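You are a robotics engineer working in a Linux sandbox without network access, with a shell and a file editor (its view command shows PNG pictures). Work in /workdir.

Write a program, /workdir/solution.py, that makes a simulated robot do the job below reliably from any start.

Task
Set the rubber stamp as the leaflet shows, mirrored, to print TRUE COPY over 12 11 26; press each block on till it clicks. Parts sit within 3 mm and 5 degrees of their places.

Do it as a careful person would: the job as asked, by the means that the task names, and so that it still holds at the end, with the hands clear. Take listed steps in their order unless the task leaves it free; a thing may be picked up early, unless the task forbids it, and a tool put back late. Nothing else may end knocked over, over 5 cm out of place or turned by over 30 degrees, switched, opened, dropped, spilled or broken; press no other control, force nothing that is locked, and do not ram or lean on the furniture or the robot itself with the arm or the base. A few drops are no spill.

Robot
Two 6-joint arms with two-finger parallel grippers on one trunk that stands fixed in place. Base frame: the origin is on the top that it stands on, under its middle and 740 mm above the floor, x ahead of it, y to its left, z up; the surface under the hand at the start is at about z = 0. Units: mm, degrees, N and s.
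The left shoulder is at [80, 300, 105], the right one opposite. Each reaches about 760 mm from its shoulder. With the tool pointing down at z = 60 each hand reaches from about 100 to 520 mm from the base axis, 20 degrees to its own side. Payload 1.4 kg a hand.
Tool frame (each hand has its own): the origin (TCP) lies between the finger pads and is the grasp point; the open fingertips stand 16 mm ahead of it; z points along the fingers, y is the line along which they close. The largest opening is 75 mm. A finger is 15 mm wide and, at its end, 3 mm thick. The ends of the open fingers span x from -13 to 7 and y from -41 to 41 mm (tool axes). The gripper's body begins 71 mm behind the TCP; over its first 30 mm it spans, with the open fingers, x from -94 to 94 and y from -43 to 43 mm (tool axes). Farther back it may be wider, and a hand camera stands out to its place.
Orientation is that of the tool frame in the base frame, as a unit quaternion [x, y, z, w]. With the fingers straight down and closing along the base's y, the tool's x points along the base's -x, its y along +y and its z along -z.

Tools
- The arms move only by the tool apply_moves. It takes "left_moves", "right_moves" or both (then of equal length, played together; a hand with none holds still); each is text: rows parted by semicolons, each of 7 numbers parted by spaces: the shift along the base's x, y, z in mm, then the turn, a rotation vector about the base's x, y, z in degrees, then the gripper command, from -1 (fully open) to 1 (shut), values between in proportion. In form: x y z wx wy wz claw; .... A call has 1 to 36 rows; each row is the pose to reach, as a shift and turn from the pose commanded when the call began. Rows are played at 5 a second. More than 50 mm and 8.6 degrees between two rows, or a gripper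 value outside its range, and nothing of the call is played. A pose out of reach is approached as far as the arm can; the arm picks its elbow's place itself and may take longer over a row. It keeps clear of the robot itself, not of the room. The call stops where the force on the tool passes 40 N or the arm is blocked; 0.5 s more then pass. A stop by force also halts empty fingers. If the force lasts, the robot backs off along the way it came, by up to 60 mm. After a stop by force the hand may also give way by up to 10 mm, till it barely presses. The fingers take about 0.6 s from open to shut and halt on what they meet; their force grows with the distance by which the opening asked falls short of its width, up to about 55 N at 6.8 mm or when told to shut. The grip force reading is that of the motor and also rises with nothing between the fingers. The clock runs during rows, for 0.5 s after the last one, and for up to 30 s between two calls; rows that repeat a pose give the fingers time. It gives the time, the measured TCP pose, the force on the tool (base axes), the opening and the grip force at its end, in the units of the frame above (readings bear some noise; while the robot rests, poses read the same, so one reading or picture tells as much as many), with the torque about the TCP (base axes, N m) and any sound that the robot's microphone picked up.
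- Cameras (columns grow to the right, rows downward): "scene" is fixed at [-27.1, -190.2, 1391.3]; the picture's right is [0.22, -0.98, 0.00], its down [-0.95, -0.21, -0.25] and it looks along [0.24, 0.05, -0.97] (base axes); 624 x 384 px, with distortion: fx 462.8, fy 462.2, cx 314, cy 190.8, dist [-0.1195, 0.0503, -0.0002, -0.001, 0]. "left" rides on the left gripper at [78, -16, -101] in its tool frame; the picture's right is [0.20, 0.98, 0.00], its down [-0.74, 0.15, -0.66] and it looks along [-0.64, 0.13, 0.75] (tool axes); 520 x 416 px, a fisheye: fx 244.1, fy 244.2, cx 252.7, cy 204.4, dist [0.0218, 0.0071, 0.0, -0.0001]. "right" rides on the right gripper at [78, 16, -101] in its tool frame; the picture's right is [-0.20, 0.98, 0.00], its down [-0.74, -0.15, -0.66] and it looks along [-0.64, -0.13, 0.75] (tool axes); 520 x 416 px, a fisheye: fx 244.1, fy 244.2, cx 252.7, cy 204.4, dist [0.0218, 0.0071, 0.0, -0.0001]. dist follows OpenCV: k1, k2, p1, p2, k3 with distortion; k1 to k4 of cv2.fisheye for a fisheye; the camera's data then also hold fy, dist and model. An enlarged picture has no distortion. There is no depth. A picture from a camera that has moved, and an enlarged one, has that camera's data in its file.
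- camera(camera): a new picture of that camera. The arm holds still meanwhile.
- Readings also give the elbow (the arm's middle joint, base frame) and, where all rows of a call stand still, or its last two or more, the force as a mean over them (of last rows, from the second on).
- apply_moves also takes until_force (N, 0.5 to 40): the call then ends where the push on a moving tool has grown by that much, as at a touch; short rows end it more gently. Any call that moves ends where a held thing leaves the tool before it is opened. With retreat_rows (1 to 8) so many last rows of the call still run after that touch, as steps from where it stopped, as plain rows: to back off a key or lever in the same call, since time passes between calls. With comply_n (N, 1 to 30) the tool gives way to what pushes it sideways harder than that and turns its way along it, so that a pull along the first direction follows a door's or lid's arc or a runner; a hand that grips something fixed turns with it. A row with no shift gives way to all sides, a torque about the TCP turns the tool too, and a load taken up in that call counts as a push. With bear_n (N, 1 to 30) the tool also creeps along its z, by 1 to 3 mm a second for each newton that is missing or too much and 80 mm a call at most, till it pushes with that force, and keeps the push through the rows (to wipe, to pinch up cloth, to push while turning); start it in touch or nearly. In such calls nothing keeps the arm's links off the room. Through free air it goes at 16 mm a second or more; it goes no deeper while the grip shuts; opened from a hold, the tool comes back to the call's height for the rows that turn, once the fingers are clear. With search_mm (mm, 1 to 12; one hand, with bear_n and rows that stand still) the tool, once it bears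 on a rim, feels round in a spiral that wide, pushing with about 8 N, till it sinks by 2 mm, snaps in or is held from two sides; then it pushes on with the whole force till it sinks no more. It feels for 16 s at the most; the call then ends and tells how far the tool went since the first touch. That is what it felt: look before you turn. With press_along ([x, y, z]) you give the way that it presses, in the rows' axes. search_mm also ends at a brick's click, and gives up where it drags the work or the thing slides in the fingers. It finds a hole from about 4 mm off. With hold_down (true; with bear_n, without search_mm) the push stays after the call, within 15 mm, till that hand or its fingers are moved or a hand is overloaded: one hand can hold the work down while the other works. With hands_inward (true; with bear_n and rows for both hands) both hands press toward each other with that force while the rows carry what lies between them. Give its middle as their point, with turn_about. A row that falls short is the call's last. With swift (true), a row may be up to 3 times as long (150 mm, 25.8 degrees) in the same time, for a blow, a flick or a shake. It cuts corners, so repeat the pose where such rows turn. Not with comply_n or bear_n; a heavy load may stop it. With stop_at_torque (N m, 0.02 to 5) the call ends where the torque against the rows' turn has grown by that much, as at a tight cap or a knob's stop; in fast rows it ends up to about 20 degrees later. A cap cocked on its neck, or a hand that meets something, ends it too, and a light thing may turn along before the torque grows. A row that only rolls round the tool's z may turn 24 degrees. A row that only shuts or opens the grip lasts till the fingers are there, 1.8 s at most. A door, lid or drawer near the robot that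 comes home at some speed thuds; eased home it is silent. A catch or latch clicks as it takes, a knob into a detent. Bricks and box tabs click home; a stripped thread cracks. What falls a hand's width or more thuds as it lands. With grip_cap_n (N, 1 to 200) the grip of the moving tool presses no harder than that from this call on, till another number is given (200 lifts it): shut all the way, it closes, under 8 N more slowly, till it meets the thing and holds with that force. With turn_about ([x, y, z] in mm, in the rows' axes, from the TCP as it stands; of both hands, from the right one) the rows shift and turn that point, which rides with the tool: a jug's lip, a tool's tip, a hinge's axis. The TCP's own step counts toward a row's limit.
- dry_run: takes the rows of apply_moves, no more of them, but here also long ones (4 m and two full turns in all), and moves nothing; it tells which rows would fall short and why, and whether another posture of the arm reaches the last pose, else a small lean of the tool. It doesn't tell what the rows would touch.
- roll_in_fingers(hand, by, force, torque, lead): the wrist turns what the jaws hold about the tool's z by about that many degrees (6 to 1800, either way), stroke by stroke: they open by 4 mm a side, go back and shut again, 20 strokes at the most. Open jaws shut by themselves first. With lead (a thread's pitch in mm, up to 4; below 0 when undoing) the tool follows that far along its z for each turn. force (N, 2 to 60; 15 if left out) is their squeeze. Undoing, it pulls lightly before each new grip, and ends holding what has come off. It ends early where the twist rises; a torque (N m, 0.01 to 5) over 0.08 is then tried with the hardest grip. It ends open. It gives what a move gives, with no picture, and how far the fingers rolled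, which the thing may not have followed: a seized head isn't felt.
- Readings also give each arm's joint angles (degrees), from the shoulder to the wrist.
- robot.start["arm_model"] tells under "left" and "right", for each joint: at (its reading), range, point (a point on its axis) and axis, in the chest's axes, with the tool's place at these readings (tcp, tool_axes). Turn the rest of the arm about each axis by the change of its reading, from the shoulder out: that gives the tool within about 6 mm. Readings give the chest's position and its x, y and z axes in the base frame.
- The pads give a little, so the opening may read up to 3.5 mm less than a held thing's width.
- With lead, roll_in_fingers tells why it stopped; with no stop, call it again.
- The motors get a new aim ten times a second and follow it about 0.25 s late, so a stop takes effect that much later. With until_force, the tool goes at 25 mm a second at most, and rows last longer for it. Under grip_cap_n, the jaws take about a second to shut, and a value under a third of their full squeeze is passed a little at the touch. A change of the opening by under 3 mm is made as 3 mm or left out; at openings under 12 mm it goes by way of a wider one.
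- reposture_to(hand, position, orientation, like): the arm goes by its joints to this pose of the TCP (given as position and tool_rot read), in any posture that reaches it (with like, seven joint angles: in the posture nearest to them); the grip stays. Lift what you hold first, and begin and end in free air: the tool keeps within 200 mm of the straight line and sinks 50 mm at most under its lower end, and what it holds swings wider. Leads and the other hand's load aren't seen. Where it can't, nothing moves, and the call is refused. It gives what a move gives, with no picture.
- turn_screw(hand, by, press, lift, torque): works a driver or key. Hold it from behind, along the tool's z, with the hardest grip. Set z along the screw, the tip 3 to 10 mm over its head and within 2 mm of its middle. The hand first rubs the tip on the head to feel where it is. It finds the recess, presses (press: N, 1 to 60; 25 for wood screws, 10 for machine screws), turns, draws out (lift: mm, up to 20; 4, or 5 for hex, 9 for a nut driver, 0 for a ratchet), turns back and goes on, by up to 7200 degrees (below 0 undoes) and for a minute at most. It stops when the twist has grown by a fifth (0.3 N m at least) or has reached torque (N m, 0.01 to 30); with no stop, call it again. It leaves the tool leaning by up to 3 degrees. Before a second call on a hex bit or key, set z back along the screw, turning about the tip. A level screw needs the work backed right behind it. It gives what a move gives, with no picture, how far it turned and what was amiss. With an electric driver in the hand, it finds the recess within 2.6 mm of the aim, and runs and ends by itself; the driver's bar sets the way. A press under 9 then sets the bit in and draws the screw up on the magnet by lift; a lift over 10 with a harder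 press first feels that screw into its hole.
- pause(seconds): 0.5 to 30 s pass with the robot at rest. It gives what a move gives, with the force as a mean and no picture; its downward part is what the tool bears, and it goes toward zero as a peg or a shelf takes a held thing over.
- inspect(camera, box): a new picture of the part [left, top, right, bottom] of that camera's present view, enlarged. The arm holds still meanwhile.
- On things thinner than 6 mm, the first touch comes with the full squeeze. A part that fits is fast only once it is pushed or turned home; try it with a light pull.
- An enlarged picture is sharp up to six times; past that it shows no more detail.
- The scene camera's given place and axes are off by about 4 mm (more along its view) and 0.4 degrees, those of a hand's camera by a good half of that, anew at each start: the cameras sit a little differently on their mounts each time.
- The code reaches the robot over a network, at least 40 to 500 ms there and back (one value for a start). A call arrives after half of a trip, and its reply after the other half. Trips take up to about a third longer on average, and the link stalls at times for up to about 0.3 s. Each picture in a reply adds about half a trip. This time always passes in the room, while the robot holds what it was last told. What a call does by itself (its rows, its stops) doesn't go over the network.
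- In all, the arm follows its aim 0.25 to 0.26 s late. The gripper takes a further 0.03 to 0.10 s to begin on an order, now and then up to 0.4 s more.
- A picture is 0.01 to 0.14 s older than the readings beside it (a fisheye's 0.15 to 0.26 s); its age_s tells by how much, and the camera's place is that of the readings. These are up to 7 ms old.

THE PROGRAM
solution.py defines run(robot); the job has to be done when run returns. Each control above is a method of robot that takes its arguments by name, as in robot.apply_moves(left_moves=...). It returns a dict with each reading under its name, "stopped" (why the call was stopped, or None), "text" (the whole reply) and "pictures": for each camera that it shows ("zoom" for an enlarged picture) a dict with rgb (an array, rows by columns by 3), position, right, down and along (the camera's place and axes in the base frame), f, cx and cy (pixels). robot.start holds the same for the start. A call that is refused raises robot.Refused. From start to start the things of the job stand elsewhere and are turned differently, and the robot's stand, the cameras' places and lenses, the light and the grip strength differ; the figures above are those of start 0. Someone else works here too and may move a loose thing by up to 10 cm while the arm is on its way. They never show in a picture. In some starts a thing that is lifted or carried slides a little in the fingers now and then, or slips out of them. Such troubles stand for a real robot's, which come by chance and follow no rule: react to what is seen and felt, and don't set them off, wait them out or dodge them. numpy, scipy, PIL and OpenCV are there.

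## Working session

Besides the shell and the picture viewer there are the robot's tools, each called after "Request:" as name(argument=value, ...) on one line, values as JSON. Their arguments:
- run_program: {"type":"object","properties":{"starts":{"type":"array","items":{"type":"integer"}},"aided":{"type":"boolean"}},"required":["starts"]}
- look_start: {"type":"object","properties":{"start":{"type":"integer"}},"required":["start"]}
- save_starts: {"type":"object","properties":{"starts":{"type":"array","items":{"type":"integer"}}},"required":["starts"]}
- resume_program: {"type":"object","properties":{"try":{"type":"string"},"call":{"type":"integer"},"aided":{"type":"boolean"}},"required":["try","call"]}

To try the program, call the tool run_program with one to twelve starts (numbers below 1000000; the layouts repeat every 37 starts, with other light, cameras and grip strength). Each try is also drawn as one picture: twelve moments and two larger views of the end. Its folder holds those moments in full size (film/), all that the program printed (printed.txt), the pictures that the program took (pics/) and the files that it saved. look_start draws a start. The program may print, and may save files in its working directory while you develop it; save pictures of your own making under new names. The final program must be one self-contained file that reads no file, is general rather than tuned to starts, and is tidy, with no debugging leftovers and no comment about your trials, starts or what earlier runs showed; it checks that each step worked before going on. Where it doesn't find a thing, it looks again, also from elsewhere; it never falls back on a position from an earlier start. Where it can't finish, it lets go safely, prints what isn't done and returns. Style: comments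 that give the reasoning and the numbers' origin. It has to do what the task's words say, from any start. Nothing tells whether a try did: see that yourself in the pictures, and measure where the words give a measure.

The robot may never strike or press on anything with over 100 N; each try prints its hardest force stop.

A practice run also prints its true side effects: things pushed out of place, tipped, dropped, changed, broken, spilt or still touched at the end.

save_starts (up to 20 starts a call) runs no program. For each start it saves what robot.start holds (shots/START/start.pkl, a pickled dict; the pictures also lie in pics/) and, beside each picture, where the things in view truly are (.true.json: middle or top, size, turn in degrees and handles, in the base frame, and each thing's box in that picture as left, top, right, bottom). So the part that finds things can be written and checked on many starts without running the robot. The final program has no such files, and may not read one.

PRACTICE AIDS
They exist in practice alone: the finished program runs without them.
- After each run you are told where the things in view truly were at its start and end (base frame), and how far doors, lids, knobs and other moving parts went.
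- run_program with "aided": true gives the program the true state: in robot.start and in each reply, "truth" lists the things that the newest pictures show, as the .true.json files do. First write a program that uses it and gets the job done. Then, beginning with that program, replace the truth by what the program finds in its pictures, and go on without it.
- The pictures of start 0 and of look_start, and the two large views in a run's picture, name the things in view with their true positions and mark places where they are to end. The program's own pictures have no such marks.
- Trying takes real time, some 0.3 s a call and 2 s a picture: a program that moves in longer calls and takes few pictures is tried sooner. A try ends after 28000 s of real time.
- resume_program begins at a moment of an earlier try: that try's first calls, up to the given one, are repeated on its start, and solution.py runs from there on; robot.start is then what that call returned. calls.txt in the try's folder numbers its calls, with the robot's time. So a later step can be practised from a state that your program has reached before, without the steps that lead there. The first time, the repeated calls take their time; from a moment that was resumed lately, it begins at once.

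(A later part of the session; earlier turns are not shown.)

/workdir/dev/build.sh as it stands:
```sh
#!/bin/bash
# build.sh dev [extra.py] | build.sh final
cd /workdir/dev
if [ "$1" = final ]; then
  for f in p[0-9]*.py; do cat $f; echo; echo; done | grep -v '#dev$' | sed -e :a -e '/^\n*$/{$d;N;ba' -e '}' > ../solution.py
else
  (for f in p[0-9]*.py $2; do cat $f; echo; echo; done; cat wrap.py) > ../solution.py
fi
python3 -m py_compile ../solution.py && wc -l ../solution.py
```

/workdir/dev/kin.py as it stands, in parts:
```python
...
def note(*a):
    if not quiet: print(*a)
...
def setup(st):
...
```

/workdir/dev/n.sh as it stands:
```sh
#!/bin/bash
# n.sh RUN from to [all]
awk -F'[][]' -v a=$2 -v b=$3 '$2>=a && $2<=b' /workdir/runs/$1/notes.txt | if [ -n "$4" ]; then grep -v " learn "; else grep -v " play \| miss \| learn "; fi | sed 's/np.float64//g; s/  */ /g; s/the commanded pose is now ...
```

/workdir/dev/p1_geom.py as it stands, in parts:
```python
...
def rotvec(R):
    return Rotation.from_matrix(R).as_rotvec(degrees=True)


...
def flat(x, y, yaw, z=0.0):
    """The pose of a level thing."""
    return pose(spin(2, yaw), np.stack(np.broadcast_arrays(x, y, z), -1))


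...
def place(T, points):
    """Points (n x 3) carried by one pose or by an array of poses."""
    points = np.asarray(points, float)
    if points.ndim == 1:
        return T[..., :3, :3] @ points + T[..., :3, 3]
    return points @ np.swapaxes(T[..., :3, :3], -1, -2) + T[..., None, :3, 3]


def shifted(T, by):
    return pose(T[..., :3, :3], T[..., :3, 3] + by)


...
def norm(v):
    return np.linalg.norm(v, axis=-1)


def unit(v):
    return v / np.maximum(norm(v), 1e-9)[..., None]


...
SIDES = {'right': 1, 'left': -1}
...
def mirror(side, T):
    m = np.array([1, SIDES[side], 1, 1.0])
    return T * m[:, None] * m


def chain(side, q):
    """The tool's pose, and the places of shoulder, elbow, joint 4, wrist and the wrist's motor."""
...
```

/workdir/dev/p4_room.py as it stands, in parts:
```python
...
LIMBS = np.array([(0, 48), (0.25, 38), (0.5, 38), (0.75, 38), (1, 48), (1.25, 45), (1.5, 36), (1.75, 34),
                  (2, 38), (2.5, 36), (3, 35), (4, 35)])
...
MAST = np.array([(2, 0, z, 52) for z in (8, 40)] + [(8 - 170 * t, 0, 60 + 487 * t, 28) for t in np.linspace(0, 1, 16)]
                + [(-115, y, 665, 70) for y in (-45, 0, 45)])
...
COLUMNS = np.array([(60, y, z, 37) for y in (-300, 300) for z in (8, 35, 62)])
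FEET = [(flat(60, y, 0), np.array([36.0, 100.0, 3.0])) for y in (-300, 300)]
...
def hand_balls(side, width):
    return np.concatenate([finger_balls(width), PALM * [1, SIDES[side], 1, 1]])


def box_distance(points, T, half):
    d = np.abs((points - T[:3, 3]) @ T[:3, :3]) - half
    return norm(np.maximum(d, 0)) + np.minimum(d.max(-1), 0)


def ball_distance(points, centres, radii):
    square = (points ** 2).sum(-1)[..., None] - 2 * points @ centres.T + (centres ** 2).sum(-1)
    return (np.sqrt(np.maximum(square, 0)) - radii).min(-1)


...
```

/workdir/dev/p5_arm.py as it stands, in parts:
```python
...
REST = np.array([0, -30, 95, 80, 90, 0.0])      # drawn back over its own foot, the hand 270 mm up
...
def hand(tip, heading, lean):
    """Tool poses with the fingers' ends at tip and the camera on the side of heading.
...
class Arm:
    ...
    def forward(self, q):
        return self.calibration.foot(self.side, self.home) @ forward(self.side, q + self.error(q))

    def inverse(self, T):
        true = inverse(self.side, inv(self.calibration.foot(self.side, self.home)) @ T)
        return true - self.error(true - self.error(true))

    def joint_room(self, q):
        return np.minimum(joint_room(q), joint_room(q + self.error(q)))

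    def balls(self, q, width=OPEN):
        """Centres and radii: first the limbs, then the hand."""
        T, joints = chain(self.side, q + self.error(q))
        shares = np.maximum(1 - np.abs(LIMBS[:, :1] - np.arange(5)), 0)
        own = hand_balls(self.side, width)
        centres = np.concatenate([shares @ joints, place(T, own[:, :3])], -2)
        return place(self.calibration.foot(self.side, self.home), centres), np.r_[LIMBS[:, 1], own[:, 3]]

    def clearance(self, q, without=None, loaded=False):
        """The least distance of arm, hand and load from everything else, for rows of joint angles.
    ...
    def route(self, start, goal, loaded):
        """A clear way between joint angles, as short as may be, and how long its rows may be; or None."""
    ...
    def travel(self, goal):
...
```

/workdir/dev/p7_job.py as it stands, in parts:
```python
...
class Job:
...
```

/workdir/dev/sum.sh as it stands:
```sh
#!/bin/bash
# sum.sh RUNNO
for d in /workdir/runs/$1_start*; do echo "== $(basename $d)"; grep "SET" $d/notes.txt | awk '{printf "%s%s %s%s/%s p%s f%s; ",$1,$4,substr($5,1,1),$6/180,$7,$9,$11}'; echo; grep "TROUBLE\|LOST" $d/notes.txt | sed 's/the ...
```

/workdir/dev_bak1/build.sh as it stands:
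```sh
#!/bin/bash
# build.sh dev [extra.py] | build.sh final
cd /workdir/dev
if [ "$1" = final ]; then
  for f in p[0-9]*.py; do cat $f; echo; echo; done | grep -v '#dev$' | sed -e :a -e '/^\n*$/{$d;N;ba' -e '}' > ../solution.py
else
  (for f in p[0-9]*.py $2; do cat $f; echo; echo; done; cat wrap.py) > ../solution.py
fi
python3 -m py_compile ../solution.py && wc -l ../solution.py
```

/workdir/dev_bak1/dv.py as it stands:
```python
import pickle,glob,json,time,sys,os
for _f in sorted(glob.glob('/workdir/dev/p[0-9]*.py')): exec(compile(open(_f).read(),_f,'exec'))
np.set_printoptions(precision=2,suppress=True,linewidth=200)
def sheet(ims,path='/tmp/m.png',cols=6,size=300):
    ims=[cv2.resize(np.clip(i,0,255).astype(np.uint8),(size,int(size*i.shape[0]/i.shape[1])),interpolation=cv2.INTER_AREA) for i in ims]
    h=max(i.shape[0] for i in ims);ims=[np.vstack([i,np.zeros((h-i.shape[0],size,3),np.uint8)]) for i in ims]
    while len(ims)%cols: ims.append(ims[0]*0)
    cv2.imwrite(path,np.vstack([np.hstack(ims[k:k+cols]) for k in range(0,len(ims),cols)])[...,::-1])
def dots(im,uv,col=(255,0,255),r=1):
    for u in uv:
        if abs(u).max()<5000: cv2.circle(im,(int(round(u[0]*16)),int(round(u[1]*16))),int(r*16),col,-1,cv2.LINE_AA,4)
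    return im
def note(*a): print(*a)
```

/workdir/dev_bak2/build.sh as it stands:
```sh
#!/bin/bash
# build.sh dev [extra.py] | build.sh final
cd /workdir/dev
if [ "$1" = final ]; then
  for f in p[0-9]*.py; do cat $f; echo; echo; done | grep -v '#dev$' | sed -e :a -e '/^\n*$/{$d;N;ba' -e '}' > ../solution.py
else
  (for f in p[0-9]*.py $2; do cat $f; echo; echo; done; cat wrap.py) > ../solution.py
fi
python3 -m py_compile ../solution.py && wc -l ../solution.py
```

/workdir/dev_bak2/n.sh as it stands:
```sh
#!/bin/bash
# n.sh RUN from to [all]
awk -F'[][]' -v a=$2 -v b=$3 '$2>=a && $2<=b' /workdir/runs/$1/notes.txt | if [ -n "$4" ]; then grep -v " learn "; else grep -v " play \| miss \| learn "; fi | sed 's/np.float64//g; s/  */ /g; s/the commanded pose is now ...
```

```bash
cd /workdir/dev; cp -r /workdir/dev /workdir/dev_bak3; sed -i 's/printf "%s%s %s%s\/%s p%s f%s; ",$1,$4,substr($5,1,1),$6\/180,$7,$9,$11/printf "%s%s\/%s ",$4 ":",$9,$11/' sum.sh; ./sum.sh 021
```

```text
== 021_start0
T:1/19 R:1/23 U:1/14 E:2/14 C:5/19 O:4/19 P:1/23 Y:3/19 1:2/0 2:2/0 1:1/14 1:6/14 2:1/0 6:1/14 
  2x how a block lies is not plain @ 78 346
  2x the fingers did not get down round a block @ 269 351
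  2x something is in the way of the fingers @ 608 617
  1x a block is no longer as it was seen @ 611
== 021_start10
T:1/19 R:2/19 U:1/14 E:2/23 C:1/14 O:1/23 P:2/23 Y:1/23 1:2/0 2:1/14 1:1/0 
  39x the right arm fell short of its aim @ 46 47 48 49 50 258
  5x the left arm fell short of its aim @ 108 541 545 591 595
  1x a block is no longer as it was seen @ 279
  1x a block has been moved @ 459
== 021_start12
T:3/19 R:2/19 U:2/23 E:2/19 C:2/19 O:5/19 P:3/19 Y:1/23 1:1/0 2:1/0 1:1/0 1:1/0 2:1/0 6:1/0 
  1x a block is not plain to see @ 377
  1x the block sits badly in the fingers @ 437
  1x a block did not go on its stud @ 681
== 021_start14
T:1/14 R:1/23 U:1/19 E:3/14 C:1/19 O:2/19 P:4/23 Y:3/19 1:5/0 2:3/0 1:1/0 1:4/0 2:1/0 6:1/0 
  1x the right arm fell short of its aim @ 135
  13x the fingers did not get down round a block @ 187 652 659 666 675 682
  1x something is in the way of the fingers @ 733
== 021_start18
T:1/19 R:4/23 
  1x how a block lies is not plain @ 55
  1x a block is no longer as it was seen @ 142
  1x a block is not plain to see @ 293
  10x a block cannot be looked at @ 309 399 399 401 401 403
  1x the right arm stopped in row 13 (right hand): the force on the tool passed its limit at 50 N  @ 392
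  14x the right arm fell short of its aim @ 394 395 396 397 398 399
== 021_start2
T:1/19 R:1/23 U:1/19 E:3/19 C:1/19 O:1/19 P:5/19 Y:3/23 1:1/0 2:3/14 1:1/14 1:3/0 2:1/0 6:1/0 
  4x a block is not plain to see @ 49 51 132 359
  3x how a block lies is not plain @ 150 152 198
  1x the right arm fell short of its aim @ 347
  1x the block sits badly in the fingers @ 471
== 021_start21
T:2/19 R:1/19 U:1/14 E:2/14 C:3/19 O:1/19 P:2/14 Y:1/19 1:2/0 2:2/14 1:3/14 1:1/0 2:1/14 6:2/14 
  1x how a block lies is not plain @ 225
== 021_start4
T:1/23 R:1/19 U:3/19 E:1/19 
  1x the right arm stopped in row 4 (right hand): the held thing left the tool;  @ 67
  1x LOST [ 322.38 -254.93   56.8  @ 68
  10x the right arm fell short of its aim @ 154 424 435 439 451 455
  1x the right arm stopped in row 8 (right hand): the held thing left the tool;  @ 165
  1x LOST [ 252.91 -136.25  106.49 @ 166
  14x a block is not plain to see @ 320 428 430 444 446 459
  4x the fingers did not get down round a block @ 469 486 506 524
== 021_start5
T:1/23 R:1/23 U:6/23 E:2/23 C:4/23 O:3/19 P:1/19 Y:1/19 1:1/14 2:1/14 1:1/14 1:3/0 2:9/0 6:1/14 
  5x a block is no longer as it was seen @ 247 337 343 349 355
  1x the right arm stopped in row 3 (right hand): the force on the tool passed its limit at 40 N  @ 650
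== 021_start6
T:2/19 R:1/19 U:1/23 E:3/14 C:8/19 O:2/19 P:2/19 Y:1/0 1:2/14 2:1/0 1:3/0 1:4/14 2:6/26 6:2/0 
  1x a block has been moved @ 122
  2x the fingers did not get down round a block @ 144 372
== 021_start7
T:2/14 R:3/23 U:1/23 E:2/19 C:1/14 O:1/19 
  27x a block is not plain to see @ 192 486 489 492 495 498
== 021_start8
T:1/19 R:1/19 U:1/14 
  27x the right arm fell short of its aim @ 76 419 424 429 434 439
  1x the block sits badly in the fingers @ 338
```

```bash
cd /workdir/dev; cat > /tmp/a.py <<'E'
import pickle,numpy as np,re,glob
np.set_printoptions(precision=0,suppress=True,linewidth=200)
for d in sorted(glob.glob('/workdir/runs/021_*')):
    s,L=pickle.load(open(d+'/log.pkl','rb')); last=None
    for k,(n,kw,r) in enumerate(L):
        for key,v in r.items():
            if 'out of reach' in key:
                side=key.split()[0]; other='left' if side=='right' else 'right'
                q=np.delete(r[side+'_joint angles'],2)
                if last is not None and np.abs(q-last).max()<12: continue
                last=q
                print(d[-2:],k+1,side[0],np.array(r[side+'_position']),q,re.sub(r'.*\(row \d+: ','',v)[:75])
E
python3 - < /tmp/a.py | sed 's/\. / /g; s/\.\]/]/g; s/  */ /g; s/the arm would meet//; s/short by//'; cat exp_dry.py
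```

```text
t0 269 r [77 24 46] [ 81 -13 145 2 75 -10]  the robot's body;  11.0 mm and 0.0 degrees)
10 44 r [ -6 -224 70] [106 -10 134 76 82 25]  the robot's body;  6.0 mm and 7.0 degrees)
10 108 l [161 94 45] [ 61 -36 154 22 83 -9]  the robot's body;  12.0 mm and 1.0 degrees)
10 258 r [ 41 -174 78] [ 76 -8 129 75 79 22]  the robot's body;  19.0 mm and 5.0 degrees)
10 541 l [159 96 46] [ 61 -38 154 23 84 -9]  the robot's body;  9.0 mm and 1.0 degrees)
10 548 r [ 44 -176 79] [ 76 -8 129 76 80 21]  the robot's body;  21.0 mm and 5.0 degrees)
10 559 r [ 173 -131 55] [ 72 -41 153 34 118 30]  the robot's body;  11.0 mm and 1.0 degrees)
10 586 r [ 47 -159 56] [ 65 5 130 73 74 34]  the robot's body;  13.0 mm and 5.0 degrees)
10 591 l [162 96 45] [ 60 -37 154 23 83 -9]  the robot's body;  10.0 mm and 0.0 degrees)
10 598 r [ 44 -174 79] [ 76 -8 129 76 80 21]  the robot's body;  22.0 mm and 5.0 degrees)
10 610 r [ 172 -131 55] [ 74 -41 153 34 119 32]  the robot's body;  8.0 mm and 0.0 degrees)
10 676 r [ 8 -190 65] [ 91 -2 130 75 78 22]  the robot's body;  8.0 mm and 1.0 degrees)
14 135 r [ 93 -184 78] [ 84 -26 135 71 88 -34]  the robot's body;  15.0 mm and 3.0 degrees)
14 187 r [ 51 -72 42] [ 83 -30 150 27 71 -22]  the robot's body;  9.0 mm and 0.0 degrees)
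18 394 r [ 159 -511 208] [-65 -7 90 90 77 -65] joint 4 at its end (1 is at the shoulder);  17.0 mm and 2.0 degrees
t2 346 r [155 -97 53] [ 98 -9 140 51 120 -81]  the robot's body;  6.0 mm and 1.0 degrees)
21 217 r [ 198 -159 38] [ 82 -20 151 49 118 -98]  the robot's body;  8.0 mm and 0.0 degrees)
t4 154 r [ 98 -154 47] [ 96 -1 131 67 101 -32]  the robot's body;  8.0 mm and 1.0 degrees)
t8 76 r [ 171 -217 52] [ 70 -47 153 60 130 67]  the robot's body;  8.0 mm and 1.0 degrees)
def run(robot):
    job=Job(robot); rng=np.random.default_rng(int(abs(robot.start['left_position'][0]*10))); out=[]
    for a in job.arms: a.travel(REST)
    for trial in range(130):
        arm=job.arms[trial%2]; sg=SIDES[arm.side]
        c=np.array([[170,sg*120,30],[120,0,30],[170,-sg*120,30],[200,-sg*300,30],[250,sg*200,30]][rng.integers(5)],float)
        h=rng.uniform(0,360); poses=[]; cur=arm.command; q0=arm.q; lean=0; p=c.copy()
        for _ in range(3000):
            h2=h+rng.normal()*(10 if poses else 200); l2=np.clip(lean+rng.normal()*10,-35,45); p2=p+(c-p)*0.15+rng.normal(size=3)*[30,30,15]; p2[2]=max(p2[2],10)
            T=hand(p2,h2,l2); q=inverse(arm.side,T)
            if joint_room(q)<5: continue
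            if not poses:
                poses+=[forward(arm.side,q0+(q+[0,-25,0,0,0,0]-q0)*s) for s in (0.25,0.5,0.75,1)]
            poses.append(T); h,lean,p=h2,l2,p2
            if len(poses)>=32: break
        rows=[[*(T-cur)[:3,3],*rotvec(T[:3,:3]@cur[:3,:3].T),0] for T in poses]
        try: r=robot.dry_run(**{arm.side+'_moves':'; '.join(' '.join(f'{v:.3f}' for v in row) for row in rows)})
        except robot.Refused as e: note('refused',e); continue
        out.append((arm.side,np.array(poses),r['text']))
    pickle.dump(out,open('dry.pkl','wb'))
```

```bash
cd /workdir/dev; cat > /tmp/a.py <<'E'
exec(open('kin.py').read().split("if __name__")[0])
import re
job=setup(0); np.set_printoptions(precision=0)
out=[]
for d in sorted(glob.glob('/workdir/runs/02[01]_*')):
    s,L=pickle.load(open(d+'/log.pkl','rb')); seen=[]
    for k,(n,kw,r) in enumerate(L):
        for key,v in r.items():
            if 'out of reach' in key and 'body' in v:
                side=key.split()[0]; q=np.delete(r[side+'_joint angles'],2)
                if any(np.abs(q-l).max()<8 for l in seen): continue
                seen.append(q); out.append((side,q,r[side+'_width']))
                T,joints=chain(side,q); shares=np.maximum(1-np.abs(LIMBS[:,:1]-np.arange(5)),0); own=hand_balls(side,r[side+'_width'])
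                c=np.concatenate([shares@joints,place(T,own[:,:3])]); rad=np.r_[LIMBS[:,1],own[:,3]]
                res=[]
                for name,dd in (('mast',ball_distance(c,MAST[:,:3],MAST[:,3])),('col',ball_distance(c,COLUMNS[:,:3],COLUMNS[:,3])),('foot',np.min([box_distance(c,*b) for b in FEET],0))):
                    dd=dd-rad; dd[:2]=999; j=dd.argmin(); res.append(f'{name} {dd[j]:.0f} b{j} {c[j]}')
                print(d[-2:],k+1,side[0],re.search(r'short by (\S+)',v)[1],*res)
E
python3 - < /tmp/a.py | sed 's/\. / /g; s/\.\]/]/g; s/  */ /g'; ls /workdir/runs/*/dry.pkl
```

```text
21 236 r 11.0 mast 88 b11 [ 85 -106 165] col 66 b52 [ 88 -190 64] foot 44 b30 [ 96 -178 55]
t0 269 r 11.0 mast -2 b24 [54 -0 70] col 97 b2 [ 59 -309 234] foot 79 b63 [ 81 -114 53]
10 44 r 6.0 mast 27 b11 [ -1 -82 193] col 41 b34 [ 13 -235 64] foot 51 b33 [ 13 -228 55]
10 108 l 12.0 mast 102 b44 [133 90 83] col 36 b63 [103 218 68] foot 46 b63 [103 218 68]
10 258 r 19.0 mast 66 b30 [ 78 -81 109] col 69 b34 [ 52 -192 71] foot 59 b33 [ 55 -185 61]
10 559 r 11.0 mast 119 b58 [ 116 -126 106] col 54 b63 [ 50 -190 72] foot 50 b63 [ 50 -190 72]
10 586 r 13.0 mast 74 b28 [ 81 -106 82] col 81 b40 [ 65 -176 70] foot 43 b33 [ 54 -178 41]
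10 676 r 8.0 mast 32 b11 [ 54 -47 177] col 62 b34 [ 23 -205 59] foot 44 b33 [ 25 -199 49]
14 135 r 15.0 mast 94 b30 [ 30 -125 139] col 65 b15 [ 77 -197 70] foot 59 b12 [ 77 -196 63]
14 187 r 9.0 mast 18 b17 [ 28 -68 44] col 43 b63 [ 85 -203 73] foot 50 b63 [ 85 -203 73]
t2 346 r 6.0 mast 16 b11 [ 27 -57 172] col 99 b2 [ 60 -300 236] foot 85 b52 [ 47 -130 70]
21 217 r 8.0 mast 87 b11 [ 86 -104 163] col 67 b52 [ 90 -189 62] foot 42 b30 [ 97 -177 52]
t4 154 r 8.0 mast 8 b11 [ 31 -37 177] col 92 b15 [ 87 -172 41] foot 40 b12 [ 89 -172 34]
t8 76 r 8.0 mast 128 b63 [ 36 -195 71] col 47 b56 [ 125 -247 106] foot 48 b63 [ 36 -195 71]
/workdir/runs/014_start0/dry.pkl
```

View /workdir/runs/021_start10/film.png

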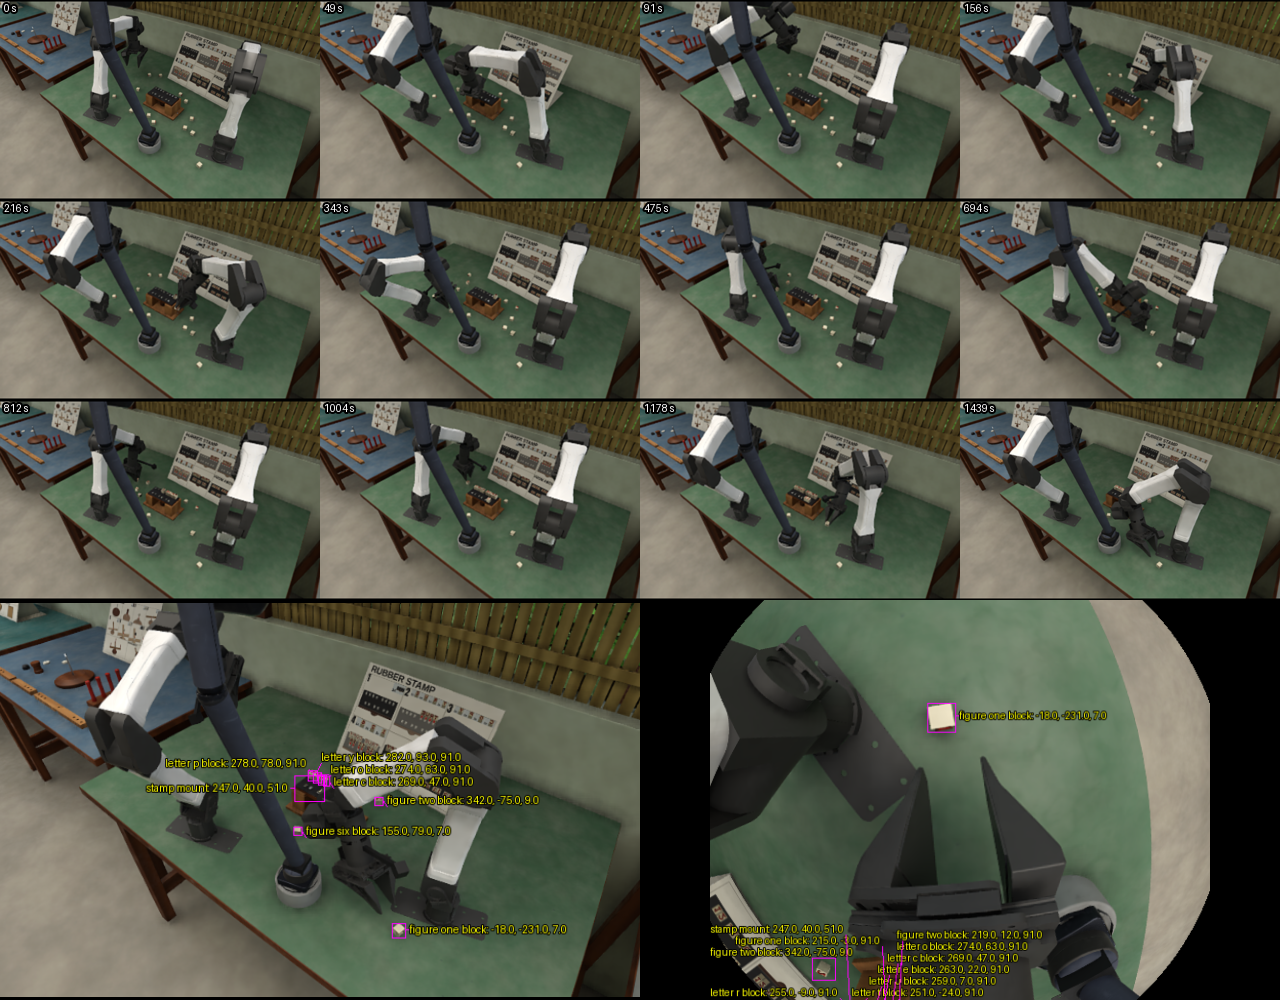

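```bash
cd /workdir/dev; cat > /tmp/a.py <<'E'
import pickle
D=pickle.load(open('/workdir/runs/014_start0/dry.pkl','rb'))
n=0
for side,poses,text in D:
    if 'body' in text:
        print(len(poses),text[:900]); n+=1; print()
        if n>1: break
s=pickle.load(open('/workdir/shots/0/start.pkl','rb')); print(s.keys()); print(s['arm_model'].keys(), s['arm_model']['left'].keys())
E
python3 - < /tmp/a.py; tail -1 ../runs/014_start0/printed.txt
```

```text
32 right hand would fall short: row 5, 6, 7, 8, 9, 10, 11 (row 5: the arm would meet the robot's body; short by 119.0 mm and 25.0 degrees; another posture of the arm reaches the last pose)

32 right hand would fall short: row 12, 13, 14, 15, 18, 19, 20, 21, 22, 23, 24, 25, 26, 27, 28, 29, 30, 31, 32 (row 12: the arm would meet the robot's body; short by 35.0 mm and 9.0 degrees; another posture of the arm reaches the last pose)

dict_keys(['stopped', 'text', 'time', 'left_position', 'left_tool_rot', 'left_wrist_force', 'left_ft_torque', 'left_width', 'left_finger_force', 'left_joint angles', 'left_elbow', 'right_position', 'right_tool_rot', 'right_wrist_force', 'right_ft_torque', 'right_width', 'right_finger_force', 'right_joint angles', 'right_elbow', 'chest position', 'chest axes', 'pictures', 'arm_model'])
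dict_keys(['left', 'right']) dict_keys(['at', 'range', 'point', 'axis', 'slides', 'tcp', 'tool_axes'])
calls 119 real s 85 cpu 3
```

```bash
cd /workdir/dev; cat > exp_dry2.py <<'E'
def run(robot):
    job=Job(robot); rng=np.random.default_rng(int(abs(robot.start['left_position'][0]*10+robot.start['right_position'][2]*1000))); out=[]
    for a in job.arms: a.travel(REST)
    FEET[:]=[(flat(60,y,0),np.array([36.0,100.0,47.0])) for y in (-300,300)]
    def body(arm,q):
        c,r=arm.balls(q); fixed=np.concatenate([MAST,COLUMNS])
        d=np.minimum(ball_distance(c,fixed[:,:3],fixed[:,3]),np.min([box_distance(c,*b) for b in FEET],0))
        return (d-r)[...,2:].min(-1)
    for trial in range(330):
        arm=job.arms[trial%2]; sg=SIDES[arm.side]
        for _ in range(5000):
            p=np.array([rng.uniform(-60,220),rng.uniform(-420,120)*sg,rng.uniform(0,90) if rng.random()<0.8 else rng.uniform(90,250)])
            T=hand(p,rng.uniform(0,360),rng.uniform(-35,45)); q=inverse(arm.side,T)
            if joint_room(q)<4 or not -25<body(arm,q)<-8: continue
            way=unit(rng.normal(size=3)+[0.5,0,0.8])
            poses=shifted(T,np.linspace(81,0,28)[:,None]*way); qs=inverse(arm.side,poses)
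            if joint_room(qs).min()<4 or arm.clearance(qs[:1])[0]<22: continue
            path=np.linspace(REST,qs[0],25)
            if arm.clearance(path).min()<18:
                r=arm.route(REST,qs[0],False)
                if r is None or arm.clearance(r[0]).min()<15: continue
                path=r[0]
            break
        poses=np.concatenate([forward(arm.side,path[np.linspace(0,len(path)-1,10)[1:-1].astype(int)]),poses])
        cur=forward(arm.side,arm.aim)
        rows=[[*(T-cur)[:3,3],*rotvec(T[:3,:3]@cur[:3,:3].T),0.067] for T in poses]
        try: r=robot.dry_run(**{arm.side+'_moves':'; '.join(' '.join(f'{v:.3f}' for v in row) for row in rows)})
        except robot.Refused as e: note('refused',e); continue
        out.append((arm.side,np.array(poses),r['text']))
    pickle.dump(out,open('dry.pkl','wb')); print(r.keys())
E
./build.sh dev exp_dry2.py
```

```text
2075 ../solution.py
```

Request:
run_program(starts=[0,37])

```text
start 0: the program ran to its end; ended at 58 s after 332 calls; force stops 0; side effects: none; picture: runs/022_start0/film.png
truly, at the start (base frame, mm): letter t block middle [208.0, -40.0, 7.0], turned 112.0 degrees; letter r block middle [172.0, -115.0, 7.0], turned 178.0 degrees; letter u block middle [95.0, 25.0, 7.0], turned -85.0 degrees; letter e block middle [322.0, -429.0, 7.0], turned -53.0 degrees; letter c block middle [452.0, 74.0, 7.0], turned 176.0 degrees; letter o block middle [400.0, 30.0, 7.0], turned -119.0 degrees; letter p block middle [420.0, -42.0, 7.0], turned -179.0 degrees; letter y block middle [351.0, -199.0, 7.0], turned -111.0 degrees; figure one block middle [215.0, -364.0, 7.0], turned 7.0 degrees; figure two block middle [278.0, 139.0, 7.0], turned -166.0 degrees; figure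 one block middle [154.0, -238.0, 7.0], turned 32.0 degrees; figure one block middle [496.0, -113.0, 7.0], turned 75.0 degrees; figure two block middle [325.0, 125.0, 7.0], turned -55.0 degrees; figure six block middle [297.0, 207.0, 7.0], turned -173.0 degrees; stamp mount middle [314.0, -49.0, 51.0], turned -81.0 degrees; leaflet middle [640.0, -40.0, 133.0], turned -87.0 degrees
truly, at the end (base frame, mm): letter t block middle [208.0, -40.0, 7.0], turned 112.0 degrees; letter r block middle [172.0, -115.0, 7.0], turned 178.0 degrees; letter u block middle [95.0, 25.0, 7.0], turned -85.0 degrees; letter e block middle [322.0, -429.0, 7.0], turned -53.0 degrees; letter c block middle [452.0, 74.0, 7.0], turned 176.0 degrees; letter o block middle [400.0, 30.0, 7.0], turned -119.0 degrees; letter p block middle [420.0, -42.0, 7.0], turned -179.0 degrees; letter y block middle [351.0, -199.0, 7.0], turned -111.0 degrees; figure one block middle [215.0, -364.0, 7.0], turned 7.0 degrees; figure two block middle [278.0, 139.0, 7.0], turned -166.0 degrees; figure one block middle [154.0, -238.0, 7.0], turned 32.0 degrees; figure one block middle [496.0, -113.0, 7.0], turned 75.0 degrees; figure two block middle [325.0, 125.0, 7.0], turned -55.0 degrees; figure six block middle [297.0, 207.0, 7.0], turned -173.0 degrees; stamp mount middle [314.0, -49.0, 51.0], turned -81.0 degrees
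dict_keys(['stopped', 'text', 'left hand would fall short', 'pictures'])
calls 332 real s 147 cpu 15

start 37: the program ran to its end; ended at 142 s after 332 calls; force stops 0; side effects: none; picture: runs/022_start37/film.png
truly, at the start (base frame, mm): letter t block middle [208.0, -40.0, 7.0], turned 112.0 degrees; letter r block middle [172.0, -115.0, 7.0], turned 178.0 degrees; letter u block middle [95.0, 25.0, 7.0], turned -85.0 degrees; letter e block middle [322.0, -429.0, 7.0], turned -53.0 degrees; letter c block middle [452.0, 74.0, 7.0], turned 176.0 degrees; letter o block middle [400.0, 30.0, 7.0], turned -119.0 degrees; letter p block middle [420.0, -42.0, 7.0], turned -179.0 degrees; letter y block middle [351.0, -199.0, 7.0], turned -111.0 degrees; figure one block middle [215.0, -364.0, 7.0], turned 7.0 degrees; figure two block middle [278.0, 139.0, 7.0], turned -166.0 degrees; figure one block middle [154.0, -238.0, 7.0], turned 32.0 degrees; figure one block middle [496.0, -113.0, 7.0], turned 75.0 degrees; figure two block middle [325.0, 125.0, 7.0], turned -55.0 degrees; figure six block middle [297.0, 207.0, 7.0], turned -173.0 degrees; stamp mount middle [314.0, -49.0, 51.0], turned -81.0 degrees; leaflet middle [640.0, -40.0, 133.0], turned -87.0 degrees
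truly, at the end (base frame, mm): letter t block middle [208.0, -40.0, 7.0], turned 112.0 degrees; letter r block middle [172.0, -115.0, 7.0], turned 178.0 degrees; letter u block middle [95.0, 25.0, 7.0], turned -85.0 degrees; letter e block middle [322.0, -429.0, 7.0], turned -53.0 degrees; letter c block middle [452.0, 74.0, 7.0], turned 176.0 degrees; letter o block middle [400.0, 30.0, 7.0], turned -119.0 degrees; letter p block middle [420.0, -42.0, 7.0], turned -179.0 degrees; letter y block middle [351.0, -199.0, 7.0], turned -111.0 degrees; figure one block middle [215.0, -364.0, 7.0], turned 7.0 degrees; figure two block middle [278.0, 139.0, 7.0], turned -166.0 degrees; figure one block middle [154.0, -238.0, 7.0], turned 32.0 degrees; figure one block middle [496.0, -113.0, 7.0], turned 75.0 degrees; figure two block middle [325.0, 125.0, 7.0], turned -55.0 degrees; figure six block middle [297.0, 207.0, 7.0], turned -173.0 degrees; stamp mount middle [314.0, -49.0, 51.0], turned -81.0 degrees
dict_keys(['stopped', 'text', 'every row is in reach', 'pictures'])
calls 332 real s 232 cpu 17
```

```bash
cd /workdir/dev; ./build.sh dev; cat > guard.py <<'E'
exec(open('dv.py').read())
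import re,collections
B=[];F=[];why=collections.Counter()
for f in glob.glob('/workdir/runs/022_*/dry.pkl'):
    for side,poses,text in pickle.load(open(f,'rb')):
        P=mirror(side,poses); m=re.search(r'\(row (\d+): (.*?); short by (\S+) mm',text)
        if not m: F+=list(P[8::3]); why['free']+=1; continue
        k=int(m[1])-1; why[m[2][:40],k>9]+=1
        if k>9 and 'body' in m[2]:
            way=unit(P[k-1,:3,3]-P[k,:3,3]); s=float(m[3]); B.append(shifted(P[k],way*s)); F+=list(P[8:max(8,k-int(s/3)-2):3]); why['s',round(s)]+=1
def balls(P,w=35):
    q=inverse('right',P); T,joints=chain('right',q); shares=np.maximum(1-np.abs(LIMBS[:,:1]-np.arange(5)),0); own=hand_balls('right',w)
    return np.concatenate([shares@joints,place(T,own[:,:3])],-2),np.r_[LIMBS[:,1],own[:,3]]
B=np.array(B);F=np.array(F); cB,r=balls(B); cF,_=balls(F)
E
cat > /tmp/a.py <<'E'
exec(open('guard.py').read())
print(why)
def parts(c):
    o={'mastfoot':ball_distance(c,MAST[:2,:3],MAST[:2,3]),'mast':ball_distance(c,MAST[2:,:3],MAST[2:,3]),'col':ball_distance(c,COLUMNS[:,:3],COLUMNS[:,3]),'foot':box_distance(c,flat(60,-300,0),np.array([36,100,47.]))}
    own=(norm(c[:,:,None]-c[:,None,:4])-r[:4]).min(-1); own[:,:9]=999; o['own']=own
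    return {k:(v-r)[:,2:] for k,v in o.items()}
p=parts(cB); M=np.array([v.min(1) for v in p.values()]); w=M.argmin(0)
for i,k in enumerate(p):
    sel=w==i; j=p[k][sel].argmin(1)+2; print(k,sel.sum(),np.percentile(M[i,sel],[0,10,50,90,100]) if sel.any() else '')
    j=np.where((j>=31)&(j<50),j-19,j)
    print('  ',' '.join(f'b{b}:{(j==b).sum()}:{M[i,sel][j==b].min():.0f}..{M[i,sel][j==b].max():.0f}' for b in np.unique(j)))
p=parts(cF); print({k:np.percentile(v.min(1),[0,0.3,1]) for k,v in p.items()})
E
python3 - < /tmp/a.py
```

```text
2043 ../solution.py
Counter({("the arm would meet the robot's body", True): 544, ('s', 4): 186, ('s', 5): 181, ('s', 3): 99, ('s', 6): 78, 'free': 44, ('joint 6 at its end (1 is at the shoulder', False): 32, ("the arm would meet the robot's body", False): 19, ('joint 4 at its end (1 is at the shoulder', False): 15, ('joint 4, 6 at its end (1 is at the shoul', False): 6})
mastfoot 159 [-13.99  -8.42  -2.56   1.81   6.46]
   b12:37:-14..6 b13:2:-4..-1 b14:14:-11..3 b15:11:-6..3 b16:1:-0..-0 b17:10:-1..3 b18:3:-0..2 b20:5:-7..3 b21:13:-4..2 b22:7:-3..1 b23:1:-3..-3 b24:20:-6..3 b25:2:-2..-2 b26:1:-0..-0 b27:2:-1..-0 b29:1:-9..-9 b30:14:-8..6 b52:4:-3..1 b63:11:-9..-3
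mast 240 [-15.81 -10.82  -2.54   9.5   15.4 ]
   b6:1:-7..-7 b8:1:-5..-5 b11:36:-8..15 b12:1:-3..-3 b13:1:-2..-2 b14:3:-3..4 b15:3:1..6 b16:1:-6..-6 b17:1:-4..-4 b24:11:-7..4 b25:4:-4..2 b26:2:-4..3 b27:2:-5..-4 b28:1:-5..-5 b29:7:-5..4 b30:57:-8..12 b50:5:-12..-1 b51:7:-4..2 b52:15:-6..10 b56:1:-4..-4 b58:7:-8..5 b61:3:-11..-5 b62:5:-15..-2 b63:65:-16..2
col 0 
   
foot 108 [-4.41  0.18  7.38 14.1  17.08]
   b12:18:-4..14 b14:9:4..16 b15:9:-4..17 b16:3:0..6 b17:6:5..16 b18:9:-2..16 b19:3:0..14 b20:6:-2..13 b21:17:0..15 b22:8:0..8 b23:3:6..12 b24:1:14..14 b25:1:-1..-1 b26:2:-1..17 b29:2:9..13 b30:3:7..12 b63:8:-2..3
own 37 [-6.65 -2.89  2.96  8.16 11.67]
   b24:3:1..7 b27:9:-1..12 b29:1:3..3 b50:1:8..8 b53:1:2..2 b55:1:-0..-0 b56:5:-0..7 b58:5:2..7 b62:3:-7..-4 b63:8:-4..8
{'mastfoot': array([-14.58,  -8.57,  -2.23]), 'mast': array([-14.05, -11.  ,  -7.65]), 'col': array([30.33, 41.87, 50.02]), 'foot': array([-0.05,  7.02, 12.06]), 'own': array([-1.03,  8.56, 12.69])}
```

```bash
cd /workdir/dev; cat > /tmp/a.py <<'E'
exec(open('guard.py').read())
def parts(c):
    o={'mastfoot':ball_distance(c,MAST[:2,:3],MAST[:2,3]),'mast':ball_distance(c,MAST[2:,:3],MAST[2:,3]),'foot':box_distance(c,flat(60,-300,0),np.array([36,100,47.]))-8}
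    own=(norm(c[:,:,None]-c[:,None,:4])-r[:4]).min(-1); own[:,:9]=999; o['own']=own-3
    return {k:(v-r)[:,2:] for k,v in o.items()}
p=parts(cB); M=np.array([v.min(1) for v in p.values()]); w=M.argmin(0); S=np.sort(M,0); clear=S[1]-S[0]>8
def foot(x,c): return (box_distance(c,flat(x[4],-300,0),x[:3])-x[3]-r)[:,2:].min(1)
sel=(w==2)&clear
f=least_squares(lambda x:np.r_[foot(x,cB[sel]),0.5*np.minimum(foot(x,cF),0)],[36,100,47,8,60],loss='soft_l1',f_scale=2); print('foot',f.x,np.percentile(foot(f.x,cB[sel]),[0,5,50,95,100]))
def cyl(c,x,y,R,h):
    d=np.stack([norm(c[...,:2]-[x,y])-R,c[...,2]-h],-1); return norm(np.maximum(d,0))+np.minimum(d.max(-1),0)
def seg(c,a,b):
    t=np.clip((c-a)@(b-a)/((b-a)@(b-a)),0,1); return norm(c-a-t[...,None]*(b-a))
def mast(x,c,full=False):
    d=np.minimum(cyl(c,x[0],0,x[1],x[2]),seg(c,np.array([x[3],0,60]),np.array([x[3]+x[4],0,547]))-x[5])-r
    return d if full else d[:,2:].min(1)
sel=(w<2)&(np.minimum(M[2],M[3])>8)
f=least_squares(lambda x:np.r_[mast(x,cB[sel]),0.3*np.minimum(mast(x,cF),0)],[2,52,40,8,-170,28],loss='soft_l1',f_scale=2); print('mast',f.x,np.percentile(mast(f.x,cB[sel]),[0,5,50,95,100]))
d=mast(f.x,cB[sel],True); d[:,:2]=999; j=d.argmin(1); m=d.min(1); z=cB[sel][np.arange(len(j)),j,2]; j=np.where((j>=31)&(j<50),j-19,j)
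print(' '.join(f'b{b}:{(j==b).sum()}:{m[j==b].min():.0f}..{m[j==b].max():.0f}' for b in np.unique(j)))
for lo in range(0,200,20):
    s=(z>=lo)&(z<lo+20)&(j>11)&(j<30)
    if s.any(): print(lo,s.sum(),np.percentile(m[s],[0,50,100]))
# the present model's misses
cur=np.minimum(M[0],M[1])-5; sel=(w<2); print('present',np.percentile(cur[sel],[50,80,90,95,100]))
E
python3 - < /tmp/a.py
```

```text
foot [10.26 83.14 42.44 28.83 61.2 ] [-20.43 -10.12   0.31   3.85   6.77]
mast [  -0.87   53.88   49.54   19.3  -207.09   21.56] [-13.87  -9.87   0.15  14.05  22.64]
b7:1:4..4 b8:1:-1..-1 b11:29:-7..23 b12:24:-3..19 b13:4:-3..-0 b14:34:-3..6 b15:17:-4..7 b16:1:1..1 b17:8:-1..14 b18:9:-1..9 b19:4:-1..-0 b20:8:-1..1 b21:13:-4..12 b22:1:-2..-2 b23:3:-2..15 b24:27:-5..5 b25:9:-3..4 b26:4:-3..10 b27:2:-2..3 b28:1:-1..-1 b29:10:-4..11 b30:65:-3..17 b50:5:-5..4 b51:4:-3..1 b52:19:-1..11 b56:2:-3..-1 b58:12:-7..7 b61:2:-12..-10 b62:3:-12..-11 b63:76:-14..7
0 1 [-2.65 -2.65 -2.65]
20 3 [1.62 2.19 2.6 ]
40 82 [-5.05  0.02 14.02]
60 26 [-4.13  0.49 19.23]
80 16 [-0.94  2.97 10.71]
100 18 [-1.31  2.34  7.59]
120 14 [-4.47 -0.53  4.24]
140 8 [-2.72 -1.27  4.59]
160 1 [0.64 0.64 0.64]
180 5 [-1.38 -0.57  2.95]
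present [-7.56 -3.4   0.88  4.87 10.4 ]
```

```bash
cd /workdir/dev; cat >> guard.py <<'E'
def parts(c):
    o={'mastfoot':ball_distance(c,MAST[:2,:3],MAST[:2,3]),'mast':ball_distance(c,MAST[2:,:3],MAST[2:,3]),'foot':box_distance(c,flat(60,-300,0),np.array([36,100,47.]))-8}
    own=(norm(c[:,:,None]-c[:,None,:4])-r[:4]).min(-1); own[:,:9]=999; o['own']=own-3
    return {k:(v-r)[:,2:] for k,v in o.items()}
p=parts(cB); M=np.array([v.min(1) for v in p.values()])
def seg(c,a,b):
    a,b=np.array(a,float),np.array(b,float); t=np.clip((c-a)@(b-a)/((b-a)@(b-a)+1e-9),0,1); return norm(c-a-t[...,None]*(b-a))
E
cat > /tmp/a.py <<'E'
exec(open('guard.py').read())
sel=(np.minimum(M[0],M[1])>18)&(M[3]>12); print(sel.sum())
near=box_distance(cF,flat(60,-300,0),np.array([36,100,47.]))[:,9:].min(1)<70
for name,fn,x0 in (('box',lambda x,c:box_distance(c,flat(x[4],-300,0),x[:3])-x[3],[36,100,47,8,60]),
                   ('caps',lambda x,c:seg(c,[x[0],-300-x[1],x[2]],[x[0],-300+x[1],x[2]])-x[3],[60,70,30,45])):
    g=lambda x,c:(fn(x,c)-r)[:,2:].min(1)
    f=least_squares(lambda x:np.r_[g(x,cB[sel]),0.5*np.minimum(g(x,cF[near]),0)],x0,loss='soft_l1',f_scale=2); print(name,f.x,np.percentile(g(f.x,cB[sel]),[0,5,50,95,100]))
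    d=fn(f.x,cB[sel])-r; d[:,:2]=999; j=d.argmin(1); m=d.min(1); P=cB[sel][np.arange(len(j)),j]; j=np.where((j>=31)&(j<50),j-19,j)
    o=np.argsort(m); print([(int(j[k]),round(m[k]),P[k].round().astype(int).tolist()) for k in [*o[:7],*o[-5:]]])
im=np.full((500,1200,3),255,np.uint8)
for C,col in ((cF[near][:,[12,14,15,31,33,34,18,37]].reshape(-1,3),(200,200,200)),(P[r[j]<4],(0,0,255))):
    for x,y,z in C:
        if abs(x-60)<20: cv2.circle(im,(int((y+300)*2.5),int(480-z*2.5)),2,col,-1)
        if y<-215: cv2.circle(im,(int(600+(x-60)*2.5),int(480-z*2.5)),2,col,-1)
        if z<50: cv2.circle(im,(int(1000+(x-60)*2.5),int(480-(y+300)*2.5)),2,col,-1)
cv2.imwrite('/tmp/m.png',im)
E
python3 - < /tmp/a.py
```

```text
86
box [ 7.93 80.56 42.17 31.98 61.22] [-22.27  -4.79   0.33   3.79   6.25]
[(63, -22, [53, -206, 69]), (63, -15, [65, -193, 69]), (63, -12, [64, -413, 66]), (25, -5, [92, -408, 50]), (63, -5, [26, -185, 57]), (12, -4, [27, -394, 14]), (15, -4, [95, -397, 34]), (18, 4, [56, -183, 57]), (29, 4, [70, -183, 73]), (18, 4, [58, -184, 60]), (12, 6, [20, -394, 59]), (52, 6, [110, -207, 67])]
caps [60.98 72.12 38.23 43.04] [-24.72  -4.06   0.17   3.74   6.35]
[(63, -25, [53, -206, 69]), (63, -17, [65, -193, 69]), (63, -14, [64, -413, 66]), (25, -4, [92, -408, 50]), (12, -4, [74, -403, 61]), (63, -4, [26, -185, 57]), (15, -4, [61, -413, 32]), (21, 4, [91, -186, 53]), (12, 4, [98, -199, 50]), (12, 4, [40, -188, 56]), (12, 6, [20, -394, 59]), (52, 6, [110, -207, 67])]
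```

```bash
cd /workdir/dev; ./n.sh 021_start14 645 660 | cut -c1-150;  ./n.sh 021_start14 725 745 | grep -v settle | cut -c1-150; echo; ./n.sh 021_start4 415 470 | grep -v "settle\|in step" | cut -c1-130 | head -40
```

```text
[646] SET 10 1 right 0 0 pecks 1 force 0
[647] mount 0.63 463 [-0.07 -0.02 -1.16 -0.14 -0.48 -0.01] [0.07 0.05 0.12 0.11 0.09 0.04]
[647] after 0.84 93 [ 1.26 -0.4 2.62 0.06 1.72 -0.06]
[649] resting 1.56 0.93 0.89 102 0.0
[649] look right [ 54.53 -62.98 8.06] up [1. 0. 0.01]
[649] put 1.58 right lean 36 room 4.4 to [ 275. -175. 7.41] up [1. 0. 0.01]
[651] confirm 0.79 87 0.0 [ 1.05 1.67 -1.67 -0.65 0.31 0.2 ]
[652] SHORT ["row 3 (row 3: the arm would meet the robot's body; short by 7.0 mm and 0.0 degrees)"]
[652] settle 0 13.9 [ -0.48 0.44 -13.86]
[652] TROUBLE the fingers did not get down round a block
[654] in step [-0.06 0.05 -0.06 0.08 -0.02 -0.1 ]
[656] resting 1.83 1.53 0.93 134 0.01
[656] look right [ 56.54 -65.12 7.56] up [ 1. -0.01 0.01]
[656] put 1.69 right lean 36 room 3.9 to [ 275. -175. 7.45] up [ 1. -0.01 0.01]
[658] confirm 0.85 92 0.0 [ 0.84 0.25 -0.06 -1.01 0.18 -0.36]
[659] SHORT ["row 3 (row 3: the arm would meet the robot's body; short by 8.0 mm and 0.0 degrees)"]
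[659] settle 0 14.3 [ 0.42 0.93 -14.26]
[659] TROUBLE the fingers did not get down round a block
[725] confirm 0.77 86 0.0 [-1.2 -0.14 -3.02 -0.41 0.3 -0.09]
[726] SHORT ["row 3 (row 3: the arm would meet the robot's body; short by 9.0 mm and 0.0 degrees)"]
[726] TROUBLE the fingers did not get down round a block
[728] in step [-0.09 0.08 -0.06 0.07 -0.01 0. ]
[730] resting 1.79 1.44 0.93 131 0.01
[730] look right [ 58.53 -66.69 6.87] up [ 1. -0. 0.]
[730] put 1.54 left lean -12 room 0.6 to [275. 125. 7.36] up [ 1. -0. 0.]
[733] confirm 0.89 97 0.0 [ 1.41 -1.22 3.63 -0.54 -0.51 0.19]
[733] TROUBLE something is in the way of the fingers
[733] put 2.12 right lean 36 room 4.4 to [ 275. -175. 7.41] up [ 1. -0.01 -0.01]
[736] confirm 0.8 87 0.0 [-0.77 0.69 -3.5 -0.41 0.57 -0.21]
[737] SHORT ["row 3 (row 3: the arm would meet the robot's body; short by 10.0 mm and 1.0 degrees)"]
[737] TROUBLE the fingers did not get down round a block
[739] in step [ 0.08 0.01 -0.05 0.04 0.02 0.1 ]
[741] resting 1.75 1.13 0.9 128 0.0
[741] look right [ 58.53 -66.26 6.72] up [ 1. -0.01 -0. ]
[741] put 2.07 right lean -12 room 0.4 to [ 250. -200. 7.36] up [ 1. -0.01 -0. ]
[743] confirm 0.96 108 0.0 [ 0.86 0.44 0.01 -0.55 0.55 0.11]

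[416] down [-1.71 -0.06 2.33] up [ 0.36 -0. 0.93]
[420] resting 1.63 1.14 0.87 113 0.0
[420] look left [239.37 208.26 8.84] up [ 0.01 -0.01 1. ]
[420] glyph 6 1 0.919 ('C', 1) 0.682
[420] put 0.51 right lean -23 room 4.2 to [ 275. -275. 11.03] up [ 0.46 -0. 0.89]
[423] confirm 0.95 106 0.02 [-0.22 -0.81 -0.3 0.04 -0.04 0.46]
[424] SHORT ["row 1 (row 1: the arm would meet the robot's body; short by 9.0 mm and 0.0 degrees)"]
[424] TROUBLE the right arm fell short of its aim
[428] TROUBLE a block is not plain to see
[430] TROUBLE a block is not plain to see
[430] put 0.7 right lean -23 room 3.9 to [ 275. -275. 11.06] up [ 0.46 -0.01 0.89]
[434] confirm 0.9 100 0.04 [ 0.03 0.08 -0.39 0.17 0.04 0.43]
[435] SHORT ["row 1 (row 1: the arm would meet the robot's body; short by 8.0 mm and 1.0 degrees)"]
[435] TROUBLE the right arm fell short of its aim
[436] put 0.38 right lean -23 room 3.9 to [ 275. -275. 11.09] up [ 0.46 -0.01 0.89]
[438] confirm 0.88 100 0.04 [ 0.34 0.33 0.42 0.01 -0.09 0.1 ]
[439] SHORT ["row 1 (row 1: the arm would meet the robot's body; short by 12.0 mm and 2.0 degrees)"]
[439] TROUBLE the right arm fell short of its aim
[444] TROUBLE a block is not plain to see
[446] TROUBLE a block is not plain to see
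[446] put 0.39 right lean -23 room 4.1 to [ 275. -275. 11.09] up [ 0.47 -0.01 0.88]
[450] confirm 0.89 100 0.03 [-0.07 -0.15 -0.37 0.1 0.02 -0.01]
[451] SHORT ["row 1 (row 1: the arm would meet the robot's body; short by 8.0 mm and 0.0 degrees)"]
[451] TROUBLE the right arm fell short of its aim
[452] put 0.39 right lean -23 room 4.0 to [ 275. -275. 11.09] up [ 0.47 -0.01 0.88]
[454] confirm 0.81 92 0.03 [ 0.08 0.19 0.28 -0.09 -0.02 -0.07]
[455] SHORT ["row 1 (row 1: the arm would meet the robot's body; short by 10.0 mm and 1.0 degrees)"]
[455] TROUBLE the right arm fell short of its aim
[459] TROUBLE a block is not plain to see
[461] TROUBLE a block is not plain to see
[461] put 1.1 right lean -23 room 4.0 to [ 275. -275. 11.08] up [ 0.47 -0.01 0.88]
[464] confirm 0.79 89 0.02 [-0.01 -0.29 -0.1 -0.06 0.06 0.03]
[465] SHORT ["row 1 (row 1: the arm would meet the robot's body; short by 8.0 mm and 0.0 degrees)"]
[465] TROUBLE the right arm fell short of its aim
[466] put 0.77 right lean -23 room 4.0 to [ 275. -275. 11.08] up [ 0.47 -0.01 0.88]
[468] confirm 0.95 104 0.03 [-0.02 0.1 -0.07 -0.16 0.08 0.18]
[469] SHORT ["row 2 (row 2: the arm would meet the robot's body; short by 8.0 mm and 0.0 degrees)"]
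[469] TROUBLE the fingers did not get down round a block
```

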